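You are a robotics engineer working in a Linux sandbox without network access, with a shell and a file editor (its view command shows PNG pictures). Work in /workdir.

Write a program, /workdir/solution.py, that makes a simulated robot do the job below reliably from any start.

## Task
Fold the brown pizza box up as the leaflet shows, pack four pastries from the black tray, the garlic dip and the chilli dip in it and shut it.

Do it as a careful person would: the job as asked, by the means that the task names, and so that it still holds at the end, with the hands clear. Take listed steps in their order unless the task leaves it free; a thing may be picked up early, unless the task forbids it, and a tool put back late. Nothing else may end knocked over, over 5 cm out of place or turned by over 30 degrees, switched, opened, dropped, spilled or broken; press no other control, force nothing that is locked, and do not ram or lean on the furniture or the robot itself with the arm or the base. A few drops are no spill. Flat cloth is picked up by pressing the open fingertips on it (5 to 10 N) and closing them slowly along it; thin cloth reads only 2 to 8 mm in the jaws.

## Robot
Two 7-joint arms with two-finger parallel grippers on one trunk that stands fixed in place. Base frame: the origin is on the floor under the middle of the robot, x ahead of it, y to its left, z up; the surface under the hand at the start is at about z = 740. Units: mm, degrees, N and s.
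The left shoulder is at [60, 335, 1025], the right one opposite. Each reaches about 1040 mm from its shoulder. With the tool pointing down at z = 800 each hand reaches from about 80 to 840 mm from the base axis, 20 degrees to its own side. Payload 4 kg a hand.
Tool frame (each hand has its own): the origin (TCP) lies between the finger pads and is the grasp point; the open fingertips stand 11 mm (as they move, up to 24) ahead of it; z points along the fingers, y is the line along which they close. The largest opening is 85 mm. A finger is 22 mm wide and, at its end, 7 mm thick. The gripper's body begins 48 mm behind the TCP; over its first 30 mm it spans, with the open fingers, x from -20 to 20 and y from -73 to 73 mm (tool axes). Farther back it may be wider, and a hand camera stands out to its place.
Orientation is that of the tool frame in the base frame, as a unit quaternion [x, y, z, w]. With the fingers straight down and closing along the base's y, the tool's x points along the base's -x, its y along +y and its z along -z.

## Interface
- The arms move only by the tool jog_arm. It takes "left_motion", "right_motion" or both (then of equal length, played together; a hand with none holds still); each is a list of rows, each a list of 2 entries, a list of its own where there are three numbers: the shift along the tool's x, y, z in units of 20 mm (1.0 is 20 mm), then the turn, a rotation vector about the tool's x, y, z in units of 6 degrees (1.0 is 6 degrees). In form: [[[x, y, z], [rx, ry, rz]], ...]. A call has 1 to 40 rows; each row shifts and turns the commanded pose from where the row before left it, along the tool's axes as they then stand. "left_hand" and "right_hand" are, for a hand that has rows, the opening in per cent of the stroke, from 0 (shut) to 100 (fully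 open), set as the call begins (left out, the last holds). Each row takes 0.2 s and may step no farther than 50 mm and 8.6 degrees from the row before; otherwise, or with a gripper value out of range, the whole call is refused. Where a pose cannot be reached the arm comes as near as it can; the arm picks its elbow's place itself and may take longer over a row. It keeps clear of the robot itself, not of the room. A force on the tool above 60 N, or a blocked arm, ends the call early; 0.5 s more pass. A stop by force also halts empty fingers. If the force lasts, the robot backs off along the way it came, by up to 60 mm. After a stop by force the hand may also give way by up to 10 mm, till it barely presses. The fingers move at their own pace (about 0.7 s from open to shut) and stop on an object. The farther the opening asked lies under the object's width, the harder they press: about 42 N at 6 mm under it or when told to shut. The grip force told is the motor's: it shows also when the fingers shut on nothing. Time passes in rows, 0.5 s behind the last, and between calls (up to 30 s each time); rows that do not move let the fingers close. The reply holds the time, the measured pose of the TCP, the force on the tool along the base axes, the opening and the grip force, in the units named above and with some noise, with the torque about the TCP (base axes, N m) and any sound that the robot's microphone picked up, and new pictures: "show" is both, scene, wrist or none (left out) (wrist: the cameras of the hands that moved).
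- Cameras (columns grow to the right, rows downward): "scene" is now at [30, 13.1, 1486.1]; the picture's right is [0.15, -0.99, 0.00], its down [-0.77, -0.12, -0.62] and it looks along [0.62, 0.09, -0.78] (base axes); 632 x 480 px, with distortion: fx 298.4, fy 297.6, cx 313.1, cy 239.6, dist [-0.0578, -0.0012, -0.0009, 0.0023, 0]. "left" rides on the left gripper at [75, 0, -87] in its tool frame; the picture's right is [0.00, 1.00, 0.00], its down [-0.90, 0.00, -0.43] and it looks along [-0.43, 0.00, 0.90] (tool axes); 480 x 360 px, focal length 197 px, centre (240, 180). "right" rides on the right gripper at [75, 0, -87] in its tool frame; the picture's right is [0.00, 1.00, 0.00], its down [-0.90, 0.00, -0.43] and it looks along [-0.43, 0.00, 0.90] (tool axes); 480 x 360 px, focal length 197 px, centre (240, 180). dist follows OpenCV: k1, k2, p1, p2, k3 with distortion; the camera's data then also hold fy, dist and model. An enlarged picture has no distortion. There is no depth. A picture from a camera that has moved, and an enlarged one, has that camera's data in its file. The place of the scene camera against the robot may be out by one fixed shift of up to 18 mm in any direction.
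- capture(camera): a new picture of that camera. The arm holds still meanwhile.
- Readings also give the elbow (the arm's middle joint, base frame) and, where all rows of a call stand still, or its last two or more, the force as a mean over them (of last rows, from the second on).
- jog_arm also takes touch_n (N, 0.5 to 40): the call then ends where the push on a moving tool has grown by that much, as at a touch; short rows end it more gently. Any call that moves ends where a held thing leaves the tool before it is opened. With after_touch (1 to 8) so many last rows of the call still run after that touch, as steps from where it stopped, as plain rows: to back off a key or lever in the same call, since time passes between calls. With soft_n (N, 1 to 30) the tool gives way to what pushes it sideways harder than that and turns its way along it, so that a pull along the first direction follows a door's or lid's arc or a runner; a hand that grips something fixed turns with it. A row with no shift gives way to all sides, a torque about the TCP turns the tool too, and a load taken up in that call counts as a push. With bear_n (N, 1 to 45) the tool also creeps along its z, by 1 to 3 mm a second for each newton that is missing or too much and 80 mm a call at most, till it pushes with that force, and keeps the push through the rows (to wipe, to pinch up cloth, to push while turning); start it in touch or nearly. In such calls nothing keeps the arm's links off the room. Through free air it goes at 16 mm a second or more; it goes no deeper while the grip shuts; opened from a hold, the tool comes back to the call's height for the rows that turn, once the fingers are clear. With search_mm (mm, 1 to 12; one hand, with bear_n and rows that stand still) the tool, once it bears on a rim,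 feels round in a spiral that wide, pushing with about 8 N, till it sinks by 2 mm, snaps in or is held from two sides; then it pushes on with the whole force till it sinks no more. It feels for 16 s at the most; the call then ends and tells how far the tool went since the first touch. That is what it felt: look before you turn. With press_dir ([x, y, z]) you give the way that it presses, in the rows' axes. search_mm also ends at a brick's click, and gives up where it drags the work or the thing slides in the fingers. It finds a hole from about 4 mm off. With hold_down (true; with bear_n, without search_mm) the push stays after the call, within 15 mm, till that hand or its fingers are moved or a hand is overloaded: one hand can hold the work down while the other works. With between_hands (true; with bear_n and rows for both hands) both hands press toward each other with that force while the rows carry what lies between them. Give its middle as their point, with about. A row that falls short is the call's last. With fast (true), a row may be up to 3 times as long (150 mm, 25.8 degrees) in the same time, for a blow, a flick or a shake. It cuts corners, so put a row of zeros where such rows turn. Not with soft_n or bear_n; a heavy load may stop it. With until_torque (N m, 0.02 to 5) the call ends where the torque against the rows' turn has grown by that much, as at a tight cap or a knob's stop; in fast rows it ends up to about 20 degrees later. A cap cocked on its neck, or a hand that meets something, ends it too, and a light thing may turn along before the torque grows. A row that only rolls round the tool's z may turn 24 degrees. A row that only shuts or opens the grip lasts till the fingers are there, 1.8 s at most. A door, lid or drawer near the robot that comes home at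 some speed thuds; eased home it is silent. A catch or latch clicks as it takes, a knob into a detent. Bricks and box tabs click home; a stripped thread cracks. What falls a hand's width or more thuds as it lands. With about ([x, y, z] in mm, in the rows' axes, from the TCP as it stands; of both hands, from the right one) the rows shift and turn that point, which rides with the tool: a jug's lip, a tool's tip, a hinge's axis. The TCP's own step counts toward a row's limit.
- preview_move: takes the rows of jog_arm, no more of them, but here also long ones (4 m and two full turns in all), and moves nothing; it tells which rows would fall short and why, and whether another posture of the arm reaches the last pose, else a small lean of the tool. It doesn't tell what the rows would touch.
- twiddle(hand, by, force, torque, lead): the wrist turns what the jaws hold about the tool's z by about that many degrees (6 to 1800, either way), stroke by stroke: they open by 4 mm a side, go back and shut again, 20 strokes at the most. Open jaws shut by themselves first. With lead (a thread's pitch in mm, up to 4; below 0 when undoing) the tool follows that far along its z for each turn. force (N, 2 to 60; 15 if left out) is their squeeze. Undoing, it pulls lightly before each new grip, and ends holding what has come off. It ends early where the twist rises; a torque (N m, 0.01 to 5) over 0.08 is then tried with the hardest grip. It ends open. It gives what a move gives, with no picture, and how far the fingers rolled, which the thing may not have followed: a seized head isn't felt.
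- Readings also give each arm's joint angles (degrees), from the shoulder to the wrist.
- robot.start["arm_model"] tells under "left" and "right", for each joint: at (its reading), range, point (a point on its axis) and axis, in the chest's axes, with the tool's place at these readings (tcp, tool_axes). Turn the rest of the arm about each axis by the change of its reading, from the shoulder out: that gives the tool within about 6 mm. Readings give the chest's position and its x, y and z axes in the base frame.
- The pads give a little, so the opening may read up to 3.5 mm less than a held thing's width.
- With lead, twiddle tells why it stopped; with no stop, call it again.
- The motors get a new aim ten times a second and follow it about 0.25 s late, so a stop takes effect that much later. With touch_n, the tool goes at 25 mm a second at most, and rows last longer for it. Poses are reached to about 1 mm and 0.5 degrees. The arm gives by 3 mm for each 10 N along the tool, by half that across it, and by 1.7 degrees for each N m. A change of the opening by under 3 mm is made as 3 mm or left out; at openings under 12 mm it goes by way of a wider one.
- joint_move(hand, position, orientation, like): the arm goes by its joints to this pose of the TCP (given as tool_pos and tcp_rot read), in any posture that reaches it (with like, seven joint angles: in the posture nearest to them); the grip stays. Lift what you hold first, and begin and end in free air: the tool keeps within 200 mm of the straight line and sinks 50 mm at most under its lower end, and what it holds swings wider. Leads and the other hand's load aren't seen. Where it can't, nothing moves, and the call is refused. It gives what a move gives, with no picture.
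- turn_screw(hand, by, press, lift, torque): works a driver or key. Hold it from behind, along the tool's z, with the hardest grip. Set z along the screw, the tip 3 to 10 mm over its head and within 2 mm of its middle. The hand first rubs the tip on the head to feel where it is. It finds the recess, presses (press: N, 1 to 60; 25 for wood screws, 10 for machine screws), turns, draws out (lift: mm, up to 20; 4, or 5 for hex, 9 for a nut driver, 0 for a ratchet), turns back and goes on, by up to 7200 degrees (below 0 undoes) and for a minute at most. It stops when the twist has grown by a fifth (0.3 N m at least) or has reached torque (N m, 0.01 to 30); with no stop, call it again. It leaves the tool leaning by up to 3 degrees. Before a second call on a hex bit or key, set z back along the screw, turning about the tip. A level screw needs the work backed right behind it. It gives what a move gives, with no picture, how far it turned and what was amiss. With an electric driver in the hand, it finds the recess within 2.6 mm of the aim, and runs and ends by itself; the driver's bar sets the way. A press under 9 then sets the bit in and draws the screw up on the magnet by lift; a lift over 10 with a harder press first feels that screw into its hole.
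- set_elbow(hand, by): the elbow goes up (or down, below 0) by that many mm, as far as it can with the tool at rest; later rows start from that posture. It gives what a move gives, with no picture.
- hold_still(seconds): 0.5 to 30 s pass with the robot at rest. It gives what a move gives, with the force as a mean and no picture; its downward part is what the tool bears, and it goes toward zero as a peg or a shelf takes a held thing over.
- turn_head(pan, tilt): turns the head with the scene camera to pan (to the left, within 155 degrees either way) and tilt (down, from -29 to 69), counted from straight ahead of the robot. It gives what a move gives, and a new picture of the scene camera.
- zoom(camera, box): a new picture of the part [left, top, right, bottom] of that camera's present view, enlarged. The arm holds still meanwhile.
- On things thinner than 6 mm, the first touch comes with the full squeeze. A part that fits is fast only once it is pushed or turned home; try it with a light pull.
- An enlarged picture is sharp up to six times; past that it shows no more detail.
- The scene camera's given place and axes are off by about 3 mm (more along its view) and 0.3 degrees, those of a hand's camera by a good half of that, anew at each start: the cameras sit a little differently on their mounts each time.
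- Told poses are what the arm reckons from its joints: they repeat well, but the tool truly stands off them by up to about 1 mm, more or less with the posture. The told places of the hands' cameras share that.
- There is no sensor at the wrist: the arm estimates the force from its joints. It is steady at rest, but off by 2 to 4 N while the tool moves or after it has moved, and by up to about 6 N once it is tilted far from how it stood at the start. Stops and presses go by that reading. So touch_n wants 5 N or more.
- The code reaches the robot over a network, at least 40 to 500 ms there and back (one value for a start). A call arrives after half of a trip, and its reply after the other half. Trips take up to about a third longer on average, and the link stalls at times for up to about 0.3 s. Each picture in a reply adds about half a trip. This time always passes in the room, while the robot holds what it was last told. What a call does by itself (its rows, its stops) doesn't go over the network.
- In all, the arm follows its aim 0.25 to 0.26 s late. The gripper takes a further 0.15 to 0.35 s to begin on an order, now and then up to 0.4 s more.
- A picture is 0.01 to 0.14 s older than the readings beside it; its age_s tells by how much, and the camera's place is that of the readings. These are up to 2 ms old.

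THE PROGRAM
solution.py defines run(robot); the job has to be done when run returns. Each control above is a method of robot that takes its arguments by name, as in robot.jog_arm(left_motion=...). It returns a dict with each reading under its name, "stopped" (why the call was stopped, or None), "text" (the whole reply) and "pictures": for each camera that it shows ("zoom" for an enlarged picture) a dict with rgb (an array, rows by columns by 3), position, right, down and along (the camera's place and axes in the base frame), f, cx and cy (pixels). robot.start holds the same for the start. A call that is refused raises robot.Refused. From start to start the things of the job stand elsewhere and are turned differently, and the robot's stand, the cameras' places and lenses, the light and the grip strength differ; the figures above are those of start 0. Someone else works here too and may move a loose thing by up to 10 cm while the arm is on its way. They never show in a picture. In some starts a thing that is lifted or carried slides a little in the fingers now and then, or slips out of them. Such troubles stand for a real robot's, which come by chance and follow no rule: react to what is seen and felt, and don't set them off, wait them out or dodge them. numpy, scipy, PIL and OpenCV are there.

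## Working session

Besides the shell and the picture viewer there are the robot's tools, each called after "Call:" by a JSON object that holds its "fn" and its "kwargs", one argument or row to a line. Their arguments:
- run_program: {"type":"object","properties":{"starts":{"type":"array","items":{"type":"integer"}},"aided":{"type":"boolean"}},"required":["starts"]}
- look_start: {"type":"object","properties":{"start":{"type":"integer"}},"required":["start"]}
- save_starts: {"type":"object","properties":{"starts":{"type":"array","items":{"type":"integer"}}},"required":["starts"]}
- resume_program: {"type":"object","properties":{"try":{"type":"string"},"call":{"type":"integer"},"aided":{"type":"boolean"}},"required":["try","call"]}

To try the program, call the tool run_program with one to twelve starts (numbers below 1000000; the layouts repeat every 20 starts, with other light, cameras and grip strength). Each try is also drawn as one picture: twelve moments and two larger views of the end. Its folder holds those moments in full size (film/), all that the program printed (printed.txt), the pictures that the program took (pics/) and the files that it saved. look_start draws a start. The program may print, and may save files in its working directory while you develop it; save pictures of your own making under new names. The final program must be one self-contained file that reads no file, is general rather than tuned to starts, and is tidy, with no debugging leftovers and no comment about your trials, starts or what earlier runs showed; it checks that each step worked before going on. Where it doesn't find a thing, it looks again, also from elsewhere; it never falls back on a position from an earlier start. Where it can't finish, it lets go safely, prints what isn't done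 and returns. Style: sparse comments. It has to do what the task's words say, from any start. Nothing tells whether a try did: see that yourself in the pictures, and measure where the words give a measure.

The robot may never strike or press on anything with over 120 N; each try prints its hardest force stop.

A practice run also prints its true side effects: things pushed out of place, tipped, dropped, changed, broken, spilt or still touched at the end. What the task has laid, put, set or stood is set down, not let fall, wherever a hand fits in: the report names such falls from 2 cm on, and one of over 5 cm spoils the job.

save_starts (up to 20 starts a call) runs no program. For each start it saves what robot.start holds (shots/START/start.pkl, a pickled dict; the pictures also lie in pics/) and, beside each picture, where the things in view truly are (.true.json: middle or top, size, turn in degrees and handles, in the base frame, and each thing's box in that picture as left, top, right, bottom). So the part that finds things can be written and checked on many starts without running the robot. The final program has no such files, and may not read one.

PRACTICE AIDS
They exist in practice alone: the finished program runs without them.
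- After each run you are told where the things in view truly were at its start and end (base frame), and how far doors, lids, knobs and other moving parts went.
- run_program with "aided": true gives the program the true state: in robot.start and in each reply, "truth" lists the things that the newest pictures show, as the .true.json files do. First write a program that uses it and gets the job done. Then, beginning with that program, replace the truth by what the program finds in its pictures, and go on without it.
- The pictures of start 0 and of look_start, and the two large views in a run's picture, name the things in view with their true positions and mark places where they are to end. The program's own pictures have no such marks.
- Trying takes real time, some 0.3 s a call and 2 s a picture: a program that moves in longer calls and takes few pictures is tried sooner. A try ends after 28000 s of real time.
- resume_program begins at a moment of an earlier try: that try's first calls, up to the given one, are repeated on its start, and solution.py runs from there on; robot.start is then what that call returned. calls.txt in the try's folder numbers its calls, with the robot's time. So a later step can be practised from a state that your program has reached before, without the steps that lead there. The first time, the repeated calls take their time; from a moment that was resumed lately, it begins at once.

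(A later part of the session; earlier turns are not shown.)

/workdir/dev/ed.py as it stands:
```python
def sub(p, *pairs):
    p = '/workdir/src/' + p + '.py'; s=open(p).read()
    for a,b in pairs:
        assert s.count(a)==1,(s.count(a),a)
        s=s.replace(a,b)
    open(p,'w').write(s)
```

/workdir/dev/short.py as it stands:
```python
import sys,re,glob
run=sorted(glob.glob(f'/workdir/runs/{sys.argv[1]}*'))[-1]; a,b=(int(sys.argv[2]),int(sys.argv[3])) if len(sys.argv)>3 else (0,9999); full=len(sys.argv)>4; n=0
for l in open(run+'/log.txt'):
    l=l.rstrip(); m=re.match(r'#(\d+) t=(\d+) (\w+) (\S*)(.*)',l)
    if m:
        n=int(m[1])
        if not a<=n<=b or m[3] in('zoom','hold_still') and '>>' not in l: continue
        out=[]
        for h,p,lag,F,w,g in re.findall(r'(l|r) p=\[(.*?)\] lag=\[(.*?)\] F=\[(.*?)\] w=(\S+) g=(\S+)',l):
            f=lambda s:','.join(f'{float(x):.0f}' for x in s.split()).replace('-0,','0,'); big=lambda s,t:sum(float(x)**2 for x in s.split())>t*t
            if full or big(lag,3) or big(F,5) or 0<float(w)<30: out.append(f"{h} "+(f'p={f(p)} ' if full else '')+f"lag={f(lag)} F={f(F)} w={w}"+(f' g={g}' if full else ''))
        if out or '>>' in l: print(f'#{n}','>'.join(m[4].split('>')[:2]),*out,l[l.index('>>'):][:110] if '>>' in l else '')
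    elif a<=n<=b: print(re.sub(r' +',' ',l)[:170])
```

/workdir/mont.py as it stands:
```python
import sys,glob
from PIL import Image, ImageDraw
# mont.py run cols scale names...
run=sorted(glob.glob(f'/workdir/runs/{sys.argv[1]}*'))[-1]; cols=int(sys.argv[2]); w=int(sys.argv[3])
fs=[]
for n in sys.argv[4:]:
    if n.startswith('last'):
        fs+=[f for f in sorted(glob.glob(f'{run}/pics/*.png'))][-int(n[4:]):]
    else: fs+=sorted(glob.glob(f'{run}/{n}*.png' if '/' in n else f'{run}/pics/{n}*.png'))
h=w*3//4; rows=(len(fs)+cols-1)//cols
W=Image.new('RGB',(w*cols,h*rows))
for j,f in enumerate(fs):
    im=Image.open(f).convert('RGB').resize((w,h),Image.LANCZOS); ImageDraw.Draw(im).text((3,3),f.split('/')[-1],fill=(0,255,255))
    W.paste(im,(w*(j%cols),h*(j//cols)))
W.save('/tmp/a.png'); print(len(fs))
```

Call:
{"fn": "run_program", "kwargs": {
  "starts": [9,18,4,16],
  "aided": true
}}

```text
start 9: the program ran to its end; ended at 781 s after 347 calls; force stops 0; side effects: none; picture: runs/035_start9/film.png
truly, at the start (base frame, mm): brown pizza box middle [380.0, 114.0, 741.0], turned -178.0 degrees; pastry middle [503.0, 427.0, 755.0], turned -88.0 degrees; brown pizza box inside top [380.0, 112.0, 743.0], turned -178.0 degrees; pastry middle [299.0, 433.0, 755.0], turned -97.0 degrees; pastry middle [367.0, 431.0, 755.0], turned -94.0 degrees; pastry middle [435.0, 429.0, 755.0], turned -91.0 degrees; garlic dip middle [491.0, -279.0, 756.0], turned -47.0 degrees; chilli dip middle [426.0, -341.0, 756.0], turned -47.0 degrees; brown pizza box back wall middle [384.0, 6.0, 741.0], turned to -0.0 degrees (shut 90.0, open 0.0); brown pizza box lid middle [388.0, -96.0, 741.0], turned to 0.0 degrees (shut 90.0, open 0.0); brown pizza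 box right back ear middle [257.0, 2.0, 741.0], turned to 0.0 degrees (shut 90.0, open 0.0); brown pizza box right lid wing middle [271.0, -103.0, 741.0], turned to 0.0 degrees (shut 90.0, open 0.0); brown pizza box left back ear middle [511.0, 11.0, 741.0], turned to 0.0 degrees (shut 90.0, open 0.0); brown pizza box left lid wing middle [504.0, -95.0, 741.0], turned to 0.0 degrees (shut 90.0, open 0.0); brown pizza box lid flap middle [391.0, -193.0, 741.0], turned to 0.0 degrees (shut 90.0, open 0.0); black tray middle [401.0, 430.0, 745.0], turned -92.0 degrees
truly, at the end (base frame, mm): brown pizza box middle [409.0, 148.0, 741.0], turned -179.0 degrees; pastry middle [357.0, 115.0, 754.0], turned 179.0 degrees; brown pizza box inside top [409.0, 146.0, 743.0], turned -179.0 degrees; pastry middle [462.0, 174.0, 754.0], turned -90.0 degrees; pastry middle [412.0, 176.0, 754.0], turned -89.0 degrees; pastry middle [360.0, 173.0, 754.0], turned -89.0 degrees; brown pizza box wall top middle [408.0, 226.0, 793.0], turned to 87.0 degrees (shut 90.0, open 0.0); white tray middle [458.0, -310.0, 745.0], turned -47.0 degrees; black tray middle [401.0, 430.0, 745.0], turned -92.0 degrees; brown pizza box front wall middle [408.0, 230.0, 767.0], turned to 89.4 degrees (shut 90.0, open 0.0); brown pizza box inner wall middle [408.0, 223.0, 768.0], turned to 92.2 degrees (shut 90.0, open 0.0); brown pizza box lid flap middle [408.0, 218.0, 765.0], turned to 85.0 degrees (shut 90.0, open 0.0); brown pizza box lid middle [409.0, 141.0, 789.0], turned to 94.8 degrees (shut 90.0, open 0.0); brown pizza box left side middle [510.0, 149.0, 767.0], turned to 90.5 degrees (shut 90.0, open 0.0); brown pizza box left lid wing middle [504.0, 144.0, 770.0], turned to 96.9 degrees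 (shut 90.0, open 0.0); brown pizza box right side middle [308.0, 147.0, 767.0], turned to 90.5 degrees (shut 90.0, open 0.0)
truly, parts that move: brown pizza box back wall turns from 90 (shut) to 0 (open) degrees: -0 at the start, -0.7 to 90.5 on the way, 87.7 at the end; brown pizza box lid turns from 90 (shut) to 0 (open) degrees: 0 at the start, -1.2 to 94.8 on the way, 94.8 at the end; brown pizza box right back ear turns from 90 (shut) to 0 (open) degrees: 0 at the start, -64.1 to 147.6 on the way, 89.5 at the end; brown pizza box right lid wing turns from 90 (shut) to 0 (open) degrees: 0 at the start, 0 to 159.5 on the way, 94.7 at the end; brown pizza box left back ear turns from 90 (shut) to 0 (open) degrees: 0 at the start, -65.1 to 152.9 on the way, 89.5 at the end; brown pizza box left lid wing turns from 90 (shut) to 0 (open) degrees: 0 at the start, 0 to 163.3 on the way, 96.9 at the end; brown pizza box lid flap turns from 90 (shut) to 0 (open) degrees: 0 at the start, 0 to 118.8 on the way, 85 at the end; brown pizza box right side turns from 90 (shut) to 0 (open) degrees: 0 at the start, -4.7 to 156.9 on the way, 90.5 at the end
TROUBLE #96 the near back ear stands at 0 degrees ['ears:887', 'demand:687']
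TROUBLE #220 the flap stands at 7 degrees ['flap:1035', 'demand:687']
DONE 781.1

start 18: the program ran to its end; ended at 793 s after 328 calls; force stops 2, the hardest at 69 N; side effects: pz box lid is still touched; picture: runs/035_start18/film.png
truly, at the start (base frame, mm): brown pizza box middle [454.0, -78.0, 741.0], turned -5.0 degrees; pastry middle [417.0, 380.0, 755.0], turned 108.0 degrees; brown pizza box inside top [454.0, -76.0, 743.0], turned -5.0 degrees; pastry middle [615.0, 429.0, 755.0], turned 99.0 degrees; pastry middle [549.0, 413.0, 755.0], turned 102.0 degrees; pastry middle [483.0, 396.0, 755.0], turned 105.0 degrees; garlic dip middle [447.0, -390.0, 756.0], turned 115.0 degrees; chilli dip middle [529.0, -352.0, 756.0], turned 115.0 degrees; brown pizza box front wall middle [444.0, -185.0, 741.0], turned to -0.0 degrees (shut 90.0, open 0.0); brown pizza box wall top middle [441.0, -213.0, 741.0], turned to -0.0 degrees (shut 90.0, open 0.0); brown pizza box back wall middle [464.0, 29.0, 741.0], turned to -0.0 degrees (shut 90.0, open 0.0); brown pizza box left side middle [327.0, -66.0, 741.0], turned to 0.0 degrees (shut 90.0, open 0.0); brown pizza box right side middle [580.0, -89.0, 741.0], turned to 0.0 degrees (shut 90.0, open 0.0); brown pizza box inner wall middle [439.0, -242.0, 741.0], turned to -0.0 degrees (shut 90.0, open 0.0); brown pizza box lid flap middle [482.0, 228.0, 741.0], turned to 0.0 degrees (shut 90.0, open 0.0); brown pizza box left front ear middle [317.0, -173.0, 741.0], turned to -0.0 degrees (shut 90.0, open 0.0)
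truly, at the end (base frame, mm): brown pizza box middle [498.0, -117.0, 741.0], turned -2.0 degrees; pastry middle [443.0, -84.0, 754.0], turned 178.0 degrees; brown pizza box inside top [498.0, -115.0, 743.0], turned -2.0 degrees; pastry middle [551.0, -148.0, 754.0], turned 85.0 degrees; pastry middle [499.0, -145.0, 754.0], turned 87.0 degrees; pastry middle [446.0, -144.0, 754.0], turned 88.0 degrees; garlic dip middle [552.0, -77.0, 755.0], turned 113.0 degrees; chilli dip middle [501.0, -75.0, 755.0], turned 114.0 degrees; brown pizza box lid flap middle [505.0, 82.0, 908.0], turned to 65.6 degrees (shut 90.0, open 0.0); brown pizza box wall top middle [495.0, -195.0, 793.0], turned to 85.4 degrees (shut 90.0, open 0.0); brown pizza box lid middle [504.0, 53.0, 826.0], turned to 34.9 degrees (shut 90.0, open 0.0); brown pizza box front wall middle [495.0, -199.0, 767.0], turned to 89.5 degrees (shut 90.0, open 0.0); brown pizza box inner wall middle [495.0, -192.0, 768.0], turned to 93.8 degrees (shut 90.0, open 0.0); brown pizza box left lid wing middle [408.0, 42.0, 839.0], turned to 94.9 degrees (shut 90.0, open 0.0); brown pizza box right lid wing middle [598.0, 35.0, 839.0], turned to 97.0 degrees (shut 90.0, open 0.0); white tray middle [488.0, -371.0, 745.0], turned 115.0 degrees
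truly, parts that move: brown pizza box front wall turns from 90 (shut) to 0 (open) degrees: -0 at the start, -1.9 to 90.5 on the way, 89.5 at the end; brown pizza box wall top turns from 90 (shut) to 0 (open) degrees: -0 at the start, -0 to 97.8 on the way, 85.4 at the end; brown pizza box back wall turns from 90 (shut) to 0 (open) degrees: -0 at the start, -0 to 41.9 on the way, 29 at the end; brown pizza box left side turns from 90 (shut) to 0 (open) degrees: 0 at the start, -2.8 to 156.5 on the way, 90.1 at the end; brown pizza box right side turns from 90 (shut) to 0 (open) degrees: 0 at the start, 0 to 148.2 on the way, 89.7 at the end; brown pizza box inner wall turns from 90 (shut) to 0 (open) degrees: -0 at the start, -0 to 109 on the way, 93.8 at the end; brown pizza box lid flap turns from 90 (shut) to 0 (open) degrees: 0 at the start, 0 to 108.1 on the way, 65.6 at the end; brown pizza box left front ear turns from 90 (shut) to 0 (open) degrees: -0 at the start, -64.6 to 123.8 on the way, 89.6 at the end
TROUBLE #258 the pastry is not where it was seen ['<lambda>:1197', 'pack:1131', 'take:1098']
TROUBLE #314 stopped in row 16 (left hand): the force on the tool passed its limit at 69 N (the readings are from after the stop); the commanded pose is now the me ['shut:1176', 'move:518', 'go:511']
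TROUBLE #325 stopped in row 17 (left hand): the force on the tool passed its limit at 66 N (the readings are from after the stop); the commanded pose is now the me ['shut:1176', 'move:518', 'go:511']
FAILED shut the lid stopped in row 17 (left hand): the force on the tool passed its limit at 66 N (the readings are from after the stop); the commanded pose is now the measured one

start 4: the program ran to its end; ended at 661 s after 272 calls; force stops 0; side effects: pz roll1 broken; picture: runs/035_start4/film.png
truly, at the start (base frame, mm): brown pizza box middle [380.0, 108.0, 741.0], turned 177.0 degrees; pastry middle [428.0, 487.0, 755.0], turned 165.0 degrees; brown pizza box inside top [380.0, 106.0, 743.0], turned 177.0 degrees; pastry middle [443.0, 554.0, 755.0], turned 162.0 degrees; pastry middle [413.0, 421.0, 755.0], turned 168.0 degrees; pastry middle [398.0, 355.0, 755.0], turned 171.0 degrees; garlic dip middle [468.0, -324.0, 756.0], turned -17.0 degrees; chilli dip middle [442.0, -410.0, 756.0], turned -17.0 degrees; black tray middle [421.0, 454.0, 745.0], turned 167.0 degrees; brown pizza box back wall middle [375.0, 0.0, 741.0], turned to -0.0 degrees (shut 90.0, open 0.0); brown pizza box lid middle [370.0, -102.0, 741.0], turned to 0.0 degrees (shut 90.0, open 0.0); brown pizza box left back ear middle [502.0, -5.0, 741.0], turned to 0.0 degrees (shut 90.0, open 0.0); brown pizza box right back ear middle [248.0, 7.0, 741.0], turned to 0.0 degrees (shut 90.0, open 0.0); brown pizza box left lid wing middle [486.0, -110.0, 741.0], turned to 0.0 degrees (shut 90.0, open 0.0); brown pizza box right lid wing middle [253.0, -99.0, 741.0], turned to 0.0 degrees (shut 90.0, open 0.0); brown pizza box left side middle [507.0, 102.0, 741.0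], turned to 0.0 degrees (shut 90.0, open 0.0)
truly, at the end (base frame, mm): brown pizza box middle [475.0, 145.0, 741.0], turned -178.0 degrees; pastry middle [423.0, 112.0, 754.0], turned -179.0 degrees; brown pizza box inside top [475.0, 143.0, 743.0], turned -178.0 degrees; pastry middle [443.0, 554.0, 755.0], turned 162.0 degrees; pastry middle [412.0, 421.0, 754.0], turned 172.0 degrees; garlic dip middle [468.0, -324.0, 756.0], turned -17.0 degrees; chilli dip middle [442.0, -410.0, 756.0], turned -17.0 degrees; pastry middle [428.0, 487.0, 755.0], turned 165.0 degrees; brown pizza box left lid wing middle [573.0, -9.0, 849.0], turned to 97.0 degrees (shut 90.0, open 0.0); box leaflet middle [794.0, 114.0, 873.0], turned -103.0 degrees; brown pizza box left back ear middle [550.0, 67.0, 767.0], turned to 85.4 degrees (shut 90.0, open 0.0); black tray middle [421.0, 454.0, 745.0], turned 167.0 degrees; brown pizza box left side middle [577.0, 148.0, 767.0], turned to 89.1 degrees (shut 90.0, open 0.0); brown pizza box lid middle [479.0, -24.0, 834.0], turned to 8.5 degrees (shut 90.0, open 0.0); brown pizza box lid flap middle [480.0, -67.0, 912.0], turned to 56.7 degrees (shut 90.0, open 0.0); brown pizza box back wall middle [477.0, 44.0, 758.0], turned to 41.3 degrees (shut 90.0, open 0.0)
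truly, parts that move: brown pizza box back wall turns from 90 (shut) to 0 (open) degrees: -0 at the start, -0 to 41.3 on the way, 41.3 at the end; brown pizza box lid turns from 90 (shut) to 0 (open) degrees: 0 at the start, -1.2 to 23 on the way, 8.5 at the end; brown pizza box left back ear turns from 90 (shut) to 0 (open) degrees: 0 at the start, -27.9 to 144.4 on the way, 85.4 at the end; brown pizza box right back ear turns from 90 (shut) to 0 (open) degrees: 0 at the start, -57.4 to 146.7 on the way, 86.2 at the end; brown pizza box left lid wing turns from 90 (shut) to 0 (open) degrees: 0 at the start, 0 to 163.1 on the way, 97 at the end; brown pizza box right lid wing turns from 90 (shut) to 0 (open) degrees: 0 at the start, 0 to 160.5 on the way, 95.4 at the end; brown pizza box left side turns from 90 (shut) to 0 (open) degrees: 0 at the start, 0 to 146.8 on the way, 89.1 at the end; brown pizza box inner wall turns from 90 (shut) to 0 (open) degrees: -0 at the start, -0 to 109.1 on the way, 92.3 at the end
TROUBLE #37 the far side stands at 0 degrees ['far_side:807', 'demand:687']
TROUBLE #263 stopped in row 7 (left hand): the held thing left the tool; the commanded pose is now the measured one ['<lambda>:1197', 'pack:1143', 'move:518']
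TROUBLE #270 the pastry is not where it was seen ['<lambda>:1197', 'pack:1131', 'take:1098']
FAILED pack a pastry the pastry is not where it was seen

start 16: the program ran to its end; ended at 299 s after 129 calls; force stops 0; side effects: none; picture: runs/035_start16/film.png
truly, at the start (base frame, mm): brown pizza box middle [566.0, 49.0, 741.0], turned 146.0 degrees; pastry middle [598.0, 335.0, 755.0], turned -103.0 degrees; brown pizza box inside top [565.0, 47.0, 743.0], turned 146.0 degrees; pastry middle [664.0, 319.0, 755.0], turned -100.0 degrees; pastry middle [532.0, 351.0, 755.0], turned -106.0 degrees; pastry middle [466.0, 367.0, 755.0], turned -109.0 degrees; garlic dip middle [638.0, -383.0, 756.0], turned 58.0 degrees; chilli dip middle [714.0, -431.0, 756.0], turned 58.0 degrees; brown pizza box left lid wing middle [542.0, -192.0, 741.0], turned to 0.0 degrees (shut 90.0, open 0.0); brown pizza box lid middle [448.0, -124.0, 741.0], turned to -0.0 degrees (shut 90.0, open 0.0); brown pizza box left back ear middle [611.0, -111.0, 741.0], turned to 0.0 degrees (shut 90.0, open 0.0); brown pizza box back wall middle [505.0, -40.0, 741.0], turned to -0.0 degrees (shut 90.0, open 0.0); brown pizza box right front ear middle [522.0, 209.0, 741.0], turned to -0.0 degrees (shut 90.0, open 0.0); brown pizza box lid flap middle [393.0, -204.0, 741.0], turned to 0.0 degrees (shut 90.0, open 0.0); black tray middle [565.0, 343.0, 745.0], turned -104.0 degrees; brown pizza box left side middle [671.0, -23.0, 741.0], turned to 0.0 degrees (shut 90.0, open 0.0)
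truly, at the end (base frame, mm): brown pizza box middle [466.0, 58.0, 742.0], turned 159.0 degrees; pastry middle [598.0, 335.0, 755.0], turned -103.0 degrees; brown pizza box inside top [465.0, 56.0, 743.0], turned 159.0 degrees; pastry middle [664.0, 319.0, 755.0], turned -100.0 degrees; pastry middle [532.0, 351.0, 755.0], turned -106.0 degrees; pastry middle [466.0, 367.0, 755.0], turned -109.0 degrees; garlic dip middle [638.0, -383.0, 756.0], turned 58.0 degrees; chilli dip middle [714.0, -431.0, 756.0], turned 58.0 degrees; brown pizza box back wall middle [428.0, -43.0, 741.0], turned to -0.0 degrees (shut 90.0, open 0.0); black tray middle [565.0, 343.0, 745.0], turned -104.0 degrees; brown pizza box left side middle [585.0, 13.0, 742.0], turned to 0.0 degrees (shut 90.0, open 0.0); brown pizza box left back ear middle [547.0, -87.0, 742.0], turned to 0.0 degrees (shut 90.0, open 0.0); brown pizza box right side middle [347.0, 102.0, 742.0], turned to 0.0 degrees (shut 90.0, open 0.0); brown pizza box right back ear middle [309.0, 3.0, 742.0], turned to 0.0 degrees (shut 90.0, open 0.0); brown pizza box front wall middle [504.0, 158.0, 742.0], turned to 0.0 degrees (shut 90.0, open 0.0); brown pizza box lid middle [392.0, -138.0, 741.0], turned to 0.0 degrees (shut 90.0, open 0.0)
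truly, parts that move: brown pizza box left lid wing turns from 90 (shut) to 0 (open) degrees: 0 at the start, 0 to 0 on the way, 0 at the end; brown pizza box lid turns from 90 (shut) to 0 (open) degrees: -0 at the start, -0 to -0 on the way, 0 at the end; brown pizza box left back ear turns from 90 (shut) to 0 (open) degrees: 0 at the start, 0 to 0 on the way, 0 at the end; brown pizza box back wall turns from 90 (shut) to 0 (open) degrees: -0 at the start, -0 to -0 on the way, -0 at the end; brown pizza box right front ear turns from 90 (shut) to 0 (open) degrees: -0 at the start, -0 to -0 on the way, -0 at the end; brown pizza box lid flap turns from 90 (shut) to 0 (open) degrees: 0 at the start, 0 to 0 on the way, 0 at the end; brown pizza box left side turns from 90 (shut) to 0 (open) degrees: 0 at the start, 0 to 0 on the way, 0 at the end; brown pizza box right lid wing turns from 90 (shut) to 0 (open) degrees: 0 at the start, 0 to 0 on the way, 0 at the end
TROUBLE #68 the blank does not slide to the table's edge ['far_side:772', 'slide_to_edge:767']
TROUBLE #127 the blank does not slide to the table's edge ['far_side:772', 'slide_to_edge:767']
FAILED fold the far side the blank does not slide to the table's edge
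```

```bash
cd /workdir; python3 dev/short.py 035_start16 13 45 full; echo; python3 dev/short.py 035_start4 22 37 full;  python3 dev/short.py 035_start4 244 272 full
```

```text
#13 far_side:772>slide_to_edge:752 l p=597,378,910,-180,0,0 lag=1,0,-1 F=0,0,1 w=85.2 g=0.0 r p=559,-7,835,-35,0,0 lag=0,1,-2 F=0,0,2 w=85.2 g=0.0 
#14 far_side:772>slide_to_edge:755 r p=559,-7,780,-35,0,0 lag=0,0,0 F=-1,1,1 w=80.4 g=0.1 
 LOC [566.9 48.3],-34.5 moved=0 score=1.01 err=[ 0.9 -0.7],-0.5 tilt=0
#16 far_side:772>slide_to_edge:763 r p=557,-8,749,-34,0,0 lag=2,0,7 F=-2,0,12 w=79.5 g=5.5 
#17 far_side:772>slide_to_edge:764 r p=451,-2,749,3,0,0 lag=91,-6,7 F=1,2,4 w=79.5 g=0.1 >> stopped in row 4 (right hand): the held thing left the tool; the commanded pose is now the measured one
#18 far_side:772>slide_to_edge:764 r p=451,-2,749,3,0,0 lag=3,0,4 F=3,1,11 w=82.5 g=3.3 
#19 far_side:772>slide_to_edge:765 r p=454,-1,780,3,0,0 lag=-1,0,-0 F=0,1,1 w=85.2 g=0.0 
#20 far_side:772>slide_to_edge:755 r p=464,-2,780,0,0,0 lag=0,0,-1 F=-1,0,2 w=80.4 g=0.0 
 LOC [467.5 55.5],-21.8 moved=73 score=1.27 err=[ 1.5 -0.5],0.2 tilt=0
#23 far_side:772>slide_to_edge:755 r p=472,0,780,-22,0,0 lag=0,0,-0 F=1,-1,2 w=80.4 g=0.0 
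 LOC [467.5 55.5],-21.8 moved=0 score=1.11 err=[ 1.5 -0.5],0.2 tilt=0
#25 far_side:772>slide_to_edge:763 r p=471,-2,750,-22,0,0 lag=1,1,5 F=1,0,8 w=83.1 g=2.8 
#26 far_side:772>slide_to_edge:764 r p=460,5,749,2,0,0 lag=12,-6,7 F=0,2,4 w=79.5 g=0.7 >> stopped in row 2 (right hand): the held thing left the tool; the commanded pose is now the measured one
#27 far_side:772>slide_to_edge:764 r p=460,5,749,2,0,0 lag=1,-1,5 F=-2,-2,14 w=82.5 g=5.8 
#28 far_side:772>slide_to_edge:765 r p=463,6,780,2,0,0 lag=0,0,-1 F=-1,1,0 w=85.2 g=0.0 
#29 far_side:772>slide_to_edge:755 r p=464,6,780,0,0,0 lag=-1,0,-1 F=0,1,0 w=80.4 g=0.0 
 LOC [467.5 56. ],-21.7 moved=72 score=1.27 err=[1.5 0. ],-0.7 tilt=0
#32 far_side:772>slide_to_edge:755 r p=472,0,780,-22,0,0 lag=0,0,-2 F=-2,2,2 w=80.4 g=0.2 
 LOC [467.5 55.8],-21.7 moved=0 score=1.15 err=[ 1.5 -0.2],-0.7 tilt=0
#34 far_side:772>slide_to_edge:763 r p=471,-1,750,-22,0,0 lag=1,1,6 F=-3,1,13 w=81.6 g=4.4 
#35 far_side:772>slide_to_edge:764 r p=460,5,749,2,0,0 lag=1,0,6 F=-2,0,15 w=81.6 g=5.2 
#36 far_side:772>slide_to_edge:765 r p=463,6,780,2,0,0 lag=-1,0,-1 F=-1,0,0 w=85.2 g=0.0 
#37 far_side:772>slide_to_edge:755 r p=464,6,780,0,0,0 lag=-1,-1,-1 F=-1,0,1 w=80.4 g=0.0 
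 LOC [467.5 55.8],-21.6 moved=72 score=1.27 err=[ 0.5 -0.2],-0.6 tilt=0
#40 far_side:772>slide_to_edge:755 r p=472,0,780,-22,0,0 lag=0,0,-2 F=-1,2,-0 w=80.4 g=0.0 
 LOC [467.5 55.8],-21.6 moved=0 score=1.13 err=[ 0.5 -0.2],-0.6 tilt=0
#42 far_side:772>slide_to_edge:763 r p=471,-1,750,-22,0,0 lag=1,2,6 F=0,0,13 w=81.3 g=3.6 
#43 far_side:772>slide_to_edge:764 r p=460,5,749,2,0,0 lag=0,0,6 F=-1,0,15 w=81.6 g=6.6 
#44 far_side:772>slide_to_edge:765 r p=463,6,780,2,0,0 lag=0,0,-1 F=0,0,1 w=85.2 g=0.1 
#45 far_side:772>slide_to_edge:755 r p=464,6,780,0,0,0 lag=0,-1,-2 F=0,0,1 w=80.4 g=0.1 

#22 far_side:783 l p=511,130,861,-181,26,14 lag=-1,-1,-1 F=0,0,-0 w=0.0 g=24.2 r p=205,86,775,89,15,-10 lag=-1,0,-2 F=-2,0,0 w=0.0 g=22.4 
#23 far_side:785 r p=205,86,758,89,15,-10 lag=0,0,-0 F=0,0,2 w=0.0 g=22.6 
#24 far_side:788 l p=511,130,771,-181,26,14 lag=-1,-1,-1 F=0,0,-2 w=0.0 g=24.7 
#25 far_side:789 l p=489,130,771,-181,26,14 lag=-1,0,-1 F=2,1,-3 w=0.0 g=24.3 
#26 far_side:792 r p=205,86,777,89,15,-10 lag=0,0,-1 F=0,0,1 w=0.0 g=22.4 
#27 far_side:794 r p=205,86,847,89,15,-10 lag=0,0,-0 F=0,0,-1 w=0.0 g=22.8 
#28 far_side:795 r p=365,97,789,179,-6,0 lag=0,1,-1 F=-1,-1,0 w=80.8 g=0.1 
#29 far_side:796 l p=486,130,772,-181,26,14 lag=0,-1,-1 F=1,1,-0 w=0.0 g=24.2 r p=362,91,737,179,-6,0 lag=2,3,16 F=-2,-5,33 w=86.7 g=18.5 
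 LOC [315.8 98.5],1.7 moved=20 score=1.07 err=[-0.2 -1.5],0.6 tilt=0
#31 far_side:799>push_over:720 l p=388,138,774,-178,26,15 lag=3,-3,1 F=6,-4,1 w=0.0 g=24.3 
#33 far_side:799>push_over:725 l p=448,138,875,-178,26,15 lag=0,-1,-1 F=0,0,-2 w=0.0 g=23.9 
#34 far_side:803>unhold:706 r p=365,97,855,179,-6,0 lag=1,0,-91 F=0,0,-2 w=85.3 g=0.1 >> stopped in row 4 (right hand): the held thing left the tool; the commanded pose is now the measured one
#35 far_side:803>unhold:706 r p=365,97,855,179,-6,0 lag=0,0,0 F=0,0,-1 w=85.3 g=0.1 
#36 far_side:804>aside:619 l p=310,308,870,-178,0,10 lag=-1,-2,-1 F=0,0,0 w=0.0 g=23.7 r p=323,-151,870,179,0,-10 lag=0,0,0 F=0,1,-1 w=85.3 g=0.1 
 LOC [315.8 98.8],1.7 moved=0 score=1.13 err=[-0.2 -1.2],0.7 tilt=0
TROUBLE the far side stands at 0 degrees ['far_side:807', 'demand:687']
 EST Ls=0 clicks 0 edge 250.0
#244 back_wall:1046 r p=481,-178,771,91,1,-42 lag=-1,0,-0 F=-2,0,0 w=0.0 g=24.1 
#245 back_wall:1047 r p=481,-153,768,91,1,-42 lag=-2,0,-0 F=-2,0,-2 w=0.0 g=24.6 
#246 back_wall:1048 l p=470,224,778,1,0,0 lag=0,0,2 F=0,0,4 w=9.7 g=29.4 
#247 back_wall:1052 r p=474,97,931,1,1,-35 lag=-2,1,-2 F=-1,-2,-0 w=0.0 g=24.4 
#249 back_wall:1054 r p=480,-144,929,72,1,-39 lag=0,0,-1 F=-1,1,-1 w=0.0 g=23.7 
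#250 back_wall:1055 l p=470,224,778,1,0,0 lag=0,0,1 F=2,-1,0 w=40.3 g=0.1 
#251 back_wall:1056 l p=470,224,848,1,0,0 lag=0,0,0 F=0,0,-1 w=40.3 g=0.0 
#252 back_wall:1058>aside:619 l p=468,355,890,1,0,10 lag=0,-1,-1 F=0,1,-1 w=40.3 g=0.1 r p=483,-255,890,72,0,-10 lag=1,-1,-1 F=0,0,0 w=0.0 g=23.7 
 LOC [473.8 145.5],1.8 moved=1 score=0.45 err=[-1.2 0.5],-0.2 tilt=0 Rfe=90 Lfe=90 fw=89 wt=87 iw=92 flap=57
 EST Rs=90 Ls=90 Rfe=90 Lfe=90 Rbe=84 Lbe=84 fw=90 wt=88 iw=92 bw=39 lid=12 flap=55 Rw=94 Lw=97 clicks 2 edge 250.0
=== 10 pack a pastry from call 253
#255 pack:1131>take:1095 l p=396,356,819,-8,0,0 lag=0,0,-1 F=0,0,-1 w=54.4 g=0.1 
#256 pack:1131>take:1095 l p=420,378,819,-6,0,0 lag=0,0,-0 F=-1,-1,-2 w=54.4 g=0.1 
#257 pack:1131>take:1103 l p=418,380,771,-7,0,-0 lag=0,0,1 F=1,1,3 w=56.7 g=1.1 
#258 pack:1131>take:1105 l p=418,380,771,-7,0,-0 lag=1,-1,5 F=-2,-3,13 w=34.9 g=3.5 
#259 pack:1138 l p=418,380,807,-7,0,0 lag=0,0,-0 F=1,0,-1 w=33.6 g=1.7 
#260 pack:1139>travel:1122 l p=421,112,836,2,0,0 lag=0,0,-0 F=0,2,-3 w=33.6 g=1.5 
#261 pack:1140>above:692 l p=421,112,836,2,0,0 lag=0,0,-0 F=0,2,-3 w=33.6 g=1.9 
 LOC [473.5 145.5],1.9 moved=1 score=0.53 err=[-1.5 0.5],-0.1 tilt=0 Rs=90 Rfe=90 Rbe=86 fw=89 wt=87 iw=92 bw=41 Rw=95
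#263 pack:1143 l p=421,112,770,2,0,0 lag=0,0,1 F=0,-1,0 w=33.6 g=1.0 >> stopped in row 7 (left hand): the held thing left the tool; the commanded pose is now the measured one
TROUBLE stopped in row 7 (left hand): the held thing left the tool; the commanded pose is now the measured one ['<lambda>:1197', 'pack:1143', 'move:518', 'go:511']
 EST Rs=90 Ls=90 Rfe=90 Lfe=90 Rbe=84 Lbe=84 fw=90 wt=88 iw=92 bw=39 lid=12 flap=55 Rw=94 Lw=97 clicks 2 edge 250.0
#264  l p=420,112,771,2,0,0 lag=0,0,0 F=0,-1,0 w=33.6 g=1.7 
#265  l p=420,112,771,2,0,0 lag=0,0,0 F=1,-1,1 w=41.6 g=0.1 
#266  l p=420,112,816,2,0,0 lag=0,0,0 F=1,-2,-1 w=41.6 g=0.0 
#267  l p=420,112,900,2,0,0 lag=0,0,1 F=2,0,-1 w=41.6 g=0.1 
#269 pack:1130>travel:1122 l p=474,546,890,2,0,0 lag=1,0,-0 F=0,0,-0 w=41.6 g=0.0 
#270 pack:1131>take:1095 r p=673,39,822,-35,-5,-3 lag=0,0,-1 F=0,0,-1 w=54.4 g=0.0 
TROUBLE the pastry is not where it was seen ['<lambda>:1197', 'pack:1131', 'take:1098']
 EST Rs=90 Ls=90 Rfe=90 Lfe=90 Rbe=84 Lbe=84 fw=90 wt=88 iw=92 bw=39 lid=12 flap=55 Rw=94 Lw=97 clicks 2 edge 250.0
#271  r p=669,36,867,-35,-5,-3 lag=0,0,0 F=0,-1,-2 w=54.4 g=0.0 
#272  r p=669,36,900,-35,-5,-3 lag=0,0,-1 F=0,-1,-2 w=54.4 g=0.0 
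```

```bash
cd /workdir && python3 dev/short.py 035_start18 228 246 full | cut -c1-170; python3 dev/short.py 035_start18 300 316 full| cut -c1-170; ls runs/035_start18/pics | tail -8 | tr '\n' ' '; ls runs/035_start18/film; python3 mont.py 035_start18 3 520 last4 film/10 film/11
```

```text
#228 back_wall:1055 r p=483,-155,778,-1,0,0 lag=1,0,0 F=1,1,2 w=40.5 g=0.1 
#229 back_wall:1056 r p=483,-155,848,-1,0,0 lag=1,0,-1 F=1,1,-0 w=40.5 g=0.0 
#230 back_wall:1058>aside:619 l p=492,323,890,-72,0,10 lag=0,1,-2 F=1,0,-1 w=0.0 g=17.3 r p=481,-287,890,-1,0,-10 lag=0,0,-1 F=0,2,1 w=40.5 g=0.0 
 LOC [484.2 -77.8],-0.7 moved=2 score=0.42 err=[-0.8 -0.8],0.3 tilt=0 Rfe=90 Lfe=90 fw=90 wt=85 iw=94 flap=58
 EST Rs=90 Ls=90 Rfe=90 Lfe=90 Rbe=87 Lbe=84 fw=90 wt=88 iw=92 bw=42 lid=8 flap=57 Rw=93 Lw=97 clicks 2 edge 249.0
=== 10 pack a pastry from call 231
#233 pack:1131>take:1095 l p=414,378,819,-71,0,0 lag=0,0,-2 F=2,0,-2 w=54.0 g=0.0 
#234 pack:1131>take:1103 l p=416,380,771,-71,0,-0 lag=-1,0,-2 F=1,-1,-2 w=54.0 g=0.0 
#235 pack:1131>take:1105 l p=416,380,771,-71,0,-0 lag=-1,0,-1 F=1,-1,-1 w=34.0 g=1.2 
#236 pack:1138 l p=416,380,807,-71,0,0 lag=-1,0,-1 F=1,-1,-4 w=34.0 g=1.8 
#237 pack:1139>travel:1122 l p=431,-45,836,-1,0,0 lag=-1,1,0 F=0,-1,-3 w=34.0 g=1.8 
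#238 pack:1140>above:692 l p=431,-45,836,-1,0,0 lag=-1,1,0 F=0,-1,-3 w=34.0 g=1.6 
 LOC [484.2 -77.8],-0.6 moved=0 score=0.67 err=[-0.8 -0.8],0.4 tilt=0 Rs=90 Rfe=90 Rbe=87 fw=90 wt=85 iw=94 bw=42 Rw=95
#240 pack:1143 l p=431,-45,770,-1,0,0 lag=-1,1,1 F=1,0,-2 w=34.0 g=1.5 
#241 pack:1144 l p=431,-45,770,-1,0,0 lag=-1,1,1 F=1,0,-2 w=43.5 g=0.1 
#242 pack:1145 l p=431,-45,840,-1,0,0 lag=-1,1,1 F=2,0,-3 w=43.5 g=0.0 
 EST Rs=90 Ls=90 Rfe=90 Lfe=90 Rbe=87 Lbe=84 fw=90 wt=88 iw=92 bw=42 lid=8 flap=57 Rw=93 Lw=97 clicks 2 edge 249.0
=== 11 pack a pastry from call 242
#244 pack:1131>take:1095 l p=481,396,819,-74,0,0 lag=0,1,-1 F=2,-1,-1 w=54.8 g=0.1 
#245 pack:1131>take:1095 l p=430,372,819,-73,0,0 lag=0,0,-1 F=0,0,-2 w=54.8 g=0.1 
#246 pack:1131>take:1103 l p=430,372,771,-73,0,-0 lag=0,0,-1 F=-1,0,-2 w=54.8 g=0.0 
#300 pack:1138 r p=530,-353,806,-1,0,0 lag=0,-1,1 F=1,1,-2 w=42.5 g=4.5 
#301 pack:1139>travel:1122 r p=487,-34,835,-1,0,0 lag=0,0,1 F=1,-1,-0 w=42.5 g=4.7 
#302 pack:1140>above:692 r p=487,-34,835,-1,0,0 lag=0,-1,1 F=1,-1,-0 w=42.5 g=4.3 
 LOC [484.2 -78.1],-0.7 moved=0 score=0.34 err=[-0.8 -1.1],0.3 tilt=0 Rs=90 Ls=90 Rbe=85 Lbe=85 fw=90 wt=85 iw=94 bw=29
#304 pack:1143 r p=487,-34,769,-1,0,0 lag=0,0,1 F=0,0,3 w=42.5 g=5.1 
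#305 pack:1144 r p=487,-34,769,-1,0,0 lag=0,0,1 F=0,0,2 w=50.8 g=0.0 
#306 pack:1145 r p=487,-34,839,-1,0,0 lag=0,0,1 F=1,2,-0 w=51.2 g=0.0 
 EST Rs=90 Ls=90 Rfe=90 Lfe=90 Rbe=87 Lbe=84 fw=90 wt=88 iw=92 bw=42 lid=8 flap=57 Rw=93 Lw=97 clicks 2 edge 249.0
=== 16 shut the lid from call 306
#307 shut:1169>travel:1122 l p=489,322,900,-1,0,0 lag=0,1,0 F=1,-1,-3 w=85.2 g=0.1 
#308 shut:1170>travel:1122 r p=483,-209,871,-91,0,-30 lag=0,0,1 F=2,1,2 w=0.0 g=15.1 
#309 shut:1171 l p=488,276,863,-1,1,48 lag=1,1,0 F=1,-2,-2 w=85.2 g=0.0 
 LOC [484.2 -78.1],-0.7 moved=0 score=0.46 err=[-0.8 -1.1],0.3 tilt=0 Rfe=90 Lfe=90 fw=90 wt=85 iw=94 lid=6 flap=58
#311 shut:1173 r p=483,-199,791,-91,0,-30 lag=0,-1,-0 F=-1,1,1 w=0.0 g=16.0 
#312 shut:1174 r p=483,-184,791,-91,0,-30 lag=0,-1,0 F=0,-1,0 w=0.0 g=16.0 
#313 shut:1175 l p=487,186,843,-1,1,48 lag=1,2,2 F=2,4,3 w=86.5 g=0.8 
#314 shut:1176 l p=485,-17,796,-1,0,45 lag=9,63,63 F=0,2,3 w=85.2 g=0.0 >> stops so far: 1, the hardest at 69 N | stopped in row 16 (left hand): the force on the tool pas
TROUBLE stopped in row 16 (left hand): the force on the tool passed its limit at 69 N (the readings are from after the stop); the commanded pose is now the measured one [
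 EST Rs=90 Ls=90 Rfe=90 Lfe=90 Rbe=87 Lbe=84 fw=90 wt=88 iw=92 bw=42 lid=8 flap=57 Rw=93 Lw=97 clicks 2 edge 249.0
#315  l p=494,75,893,-1,0,40 lag=0,0,-2 F=1,-1,-0 w=85.2 g=0.0 >> stops so far: 1, the hardest at 69 N
#316  l p=494,75,900,-1,0,40 lag=0,0,-1 F=1,-1,-1 w=85.2 g=0.1 >> stops so far: 1, the hardest at 69 N
350_zoom.json 350_zoom.png 353_right.json 353_right.png 357_zoom.json 357_zoom.png 369_zoom.json 369_zoom.png 00_0s.png
01_23s.png
02_63s.png
03_89s.png
04_124s.png
05_187s.png
06_240s.png
07_335s.png
08_418s.png
09_525s.png
10_737s.png
11_793s.png
6
```

View /tmp/a.png

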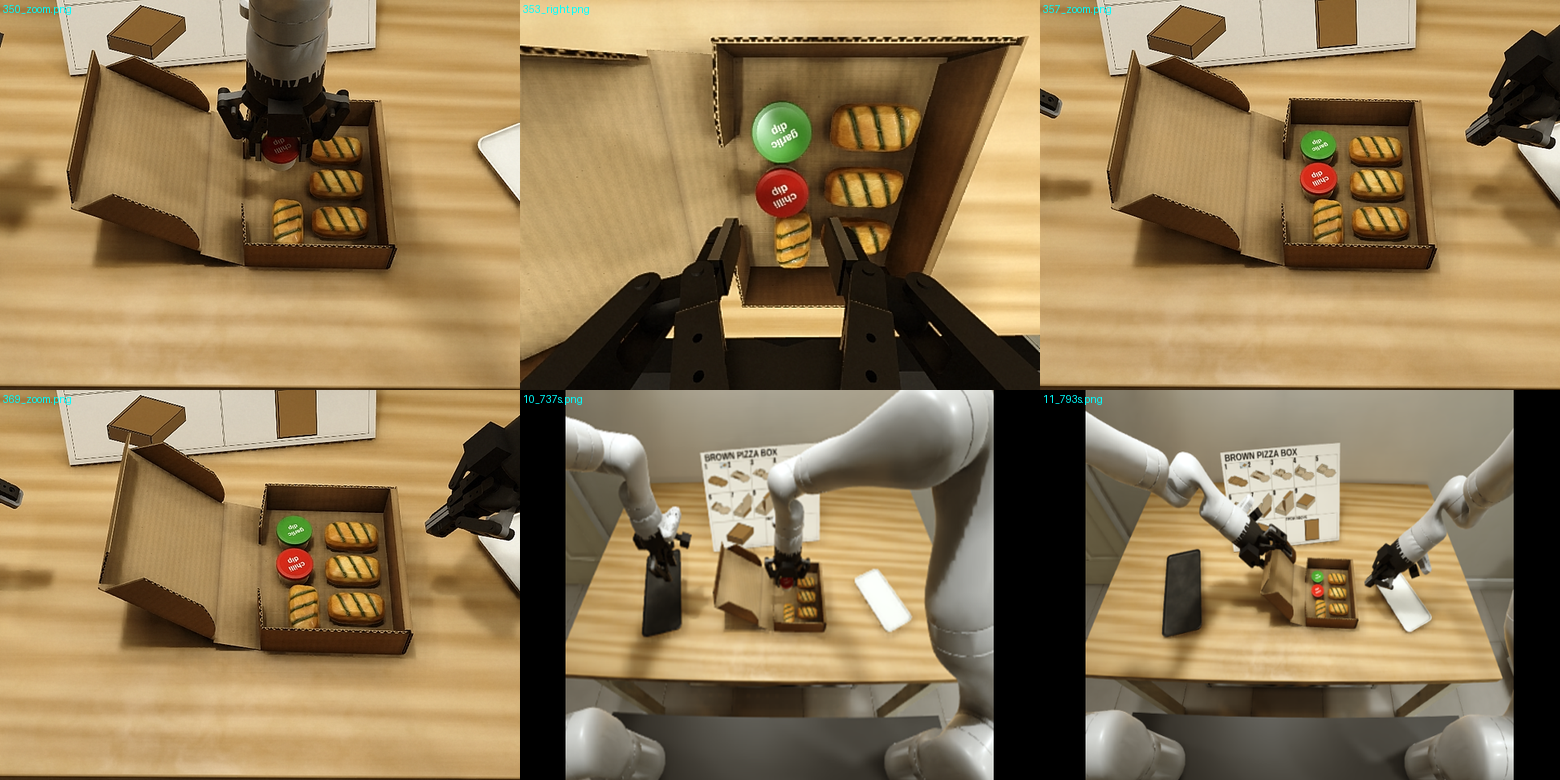

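```bash
cd /workdir && grep -n 'LOC' runs/035_start18/log.txt | tail -10 | cut -c1-200; python3 dev/short.py 035_start18 244 262 full | cut -c1-170; ls runs/035_start4/pics | tail -14 | tr '\n' ' '; cat /tmp/ds.py | head -40
```

```text
262:   LOC [485.  -76.8],-1.0 moved=0 score=0.93 err=[-1.  -0.8],-0.0 tilt=0 Rs=90 Ls=90 Rfe=90 Lfe=90 fw=90 wt=85 iw=94 flap=58
276:   LOC [484.2 -77.8],-0.7 moved=2 score=0.42 err=[-0.8 -0.8],0.3 tilt=0 Rfe=90 Lfe=90 fw=90 wt=85 iw=94 flap=58
287:   LOC [484.2 -77.8],-0.6 moved=0 score=0.67 err=[-0.8 -0.8],0.4 tilt=0 Rs=90 Rfe=90 Rbe=87 fw=90 wt=85 iw=94 bw=42 Rw=95
302:   LOC [484.2 -78.1],-0.7 moved=1 score=0.75 err=[-0.8 -1.1],0.2 tilt=0 Ls=90 Rfe=90 Lfe=90 Lbe=86 fw=90 wt=85 iw=94 bw=42
325:   LOC [484.2 -78.1],-0.7 moved=0 score=0.42 err=[-0.8 -1.1],0.3 tilt=0 Rs=90 Ls=90 Rfe=90 Lfe=90 Rbe=85 fw=90 wt=85 iw=94
339:   LOC [484.2 -78.1],-0.6 moved=0 score=0.36 err=[-0.8 -1.1],0.4 tilt=0 Rs=90 Rfe=90 Lfe=90 Rbe=85 fw=90 wt=85 iw=94 bw=29
354:   LOC [484.2 -78.3],-0.7 moved=1 score=0.42 err=[-0.8 -1.3],0.2 tilt=0 Ls=90 Lfe=90 Rbe=85 Lbe=84 wt=85 iw=94 bw=29 Lw=97
368:   LOC [484.2 -78.1],-0.7 moved=0 score=0.34 err=[-0.8 -1.1],0.3 tilt=0 Rs=90 Ls=90 Rbe=85 Lbe=85 fw=90 wt=85 iw=94 bw=29
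378:   LOC [484.2 -78.1],-0.7 moved=0 score=0.46 err=[-0.8 -1.1],0.3 tilt=0 Rfe=90 Lfe=90 fw=90 wt=85 iw=94 lid=6 flap=58
392:   LOC [490.8 -97.1],-1.1 moved=21 score=0.46 err=[-0.2 -1.1],-0.1 tilt=0 Rs=90 Rfe=90 Lfe=90 fw=90 wt=85 iw=94 flap=65
#244 pack:1131>take:1095 l p=481,396,819,-74,0,0 lag=0,1,-1 F=2,-1,-1 w=54.8 g=0.1 
#245 pack:1131>take:1095 l p=430,372,819,-73,0,0 lag=0,0,-1 F=0,0,-2 w=54.8 g=0.1 
#246 pack:1131>take:1103 l p=430,372,771,-73,0,-0 lag=0,0,-1 F=-1,0,-2 w=54.8 g=0.0 
#247 pack:1131>take:1105 l p=430,372,771,-73,0,-0 lag=1,0,-1 F=0,1,-1 w=33.5 g=2.2 
#248 pack:1138 l p=430,372,807,-73,0,0 lag=1,1,-1 F=1,-1,-4 w=33.5 g=1.6 
#249 pack:1139>travel:1122 l p=534,-106,836,-91,0,0 lag=-1,1,0 F=1,-2,-2 w=33.5 g=1.6 
#250 pack:1140>above:692 l p=534,-106,836,-91,0,0 lag=-1,1,0 F=2,-2,-3 w=33.5 g=1.1 
 LOC [484.2 -78.1],-0.7 moved=1 score=0.75 err=[-0.8 -1.1],0.2 tilt=0 Ls=90 Rfe=90 Lfe=90 Lbe=86 fw=90 wt=85 iw=94 bw=42
#252 pack:1143 l p=534,-107,770,-91,0,0 lag=-1,1,-0 F=1,-1,-2 w=33.5 g=1.5 
#253 pack:1144 l p=534,-107,770,-91,0,0 lag=-1,0,0 F=1,-1,-2 w=43.5 g=0.1 
#254 pack:1145 l p=534,-107,840,-91,0,0 lag=-1,1,1 F=2,0,-3 w=43.5 g=0.1 
 EST Rs=90 Ls=90 Rfe=90 Lfe=90 Rbe=87 Lbe=84 fw=90 wt=88 iw=92 bw=42 lid=8 flap=57 Rw=93 Lw=97 clicks 2 edge 249.0
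=== 12 pack a pastry from call 254
#257 pack:1131>take:1095 l p=564,12,819,-110,0,0 lag=0,0,-0 F=1,1,-1 w=54.5 g=0.2 
#258 pack:1131>take:1095 l p=534,62,819,-16,0,0 lag=0,0,-0 F=1,0,-3 w=54.5 g=0.0 
TROUBLE the pastry is not where it was seen ['<lambda>:1197', 'pack:1131', 'take:1098']
 EST Rs=90 Ls=90 Rfe=90 Lfe=90 Rbe=87 Lbe=84 fw=90 wt=88 iw=92 bw=42 lid=8 flap=57 Rw=93 Lw=97 clicks 2 edge 249.0
#259  l p=534,62,864,-16,0,0 lag=0,1,-0 F=1,-1,-3 w=54.5 g=0.2 
#260  l p=534,62,900,-16,0,0 lag=0,1,-1 F=0,0,-3 w=54.5 g=0.0 
#262 pack:1131>take:1095 l p=547,412,819,-76,0,0 lag=0,0,1 F=1,0,-2 w=54.5 g=0.1 
297_zoom.json 297_zoom.png 298_zoom.json 298_zoom.png 299_left.json 299_left.png 301_left.json 301_left.png 307_zoom.json 307_zoom.png 313_zoom.json 313_zoom.png 315_right.json 315_right.png import pickle,glob,time,json,re,ast
exec(open('/workdir/src/a_geom.py').read()+open('/workdir/src/b_vision.py').read())
np.set_printoptions(precision=1,suppress=True)
ALL=list(PANELS)
NM=dict(Rs='near side',Ls='far side',Rfe='near front ear',Lfe='far front ear',Rbe='near back ear',Lbe='far back ear',fw='front',wt='rim',iw='inner',bw='back',lid='lid',flap='flap',Rw='near wing',Lw='far wing')
def load(f):
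    c=json.load(open(f[:-4]+'.json')); c['rgb']=cv2.imread(f)[...,::-1].copy(); return c
def data(run):
    d=glob.glob(f'/workdir/runs/{run}*')[0]
    zs=sorted(glob.glob(d+'/pics/*_zoom.png')); L=[l for l in open(d+'/printed.txt') if l.startswith('   T ')]
    out=[]
    for z,l in zip(zs[-len(L):],L):
        m=re.match(r'   T (.*?) ?(\(.*\)|None) ?(.*)',l.strip('\n'))
        out.append((z,m[1],ast.literal_eval(m[2]),{NM[k]:float(v) for k,v in re.findall(r'(\w+)=(\S+)',m[3])}))
    return out
```

```bash
cd /workdir && python3 mont.py 035_start4 3 520 298_zoom 299_left 301_left 307_zoom 313_zoom 315_right; ls runs/035_start4/pics | grep -c true
```

```text
6
0
```

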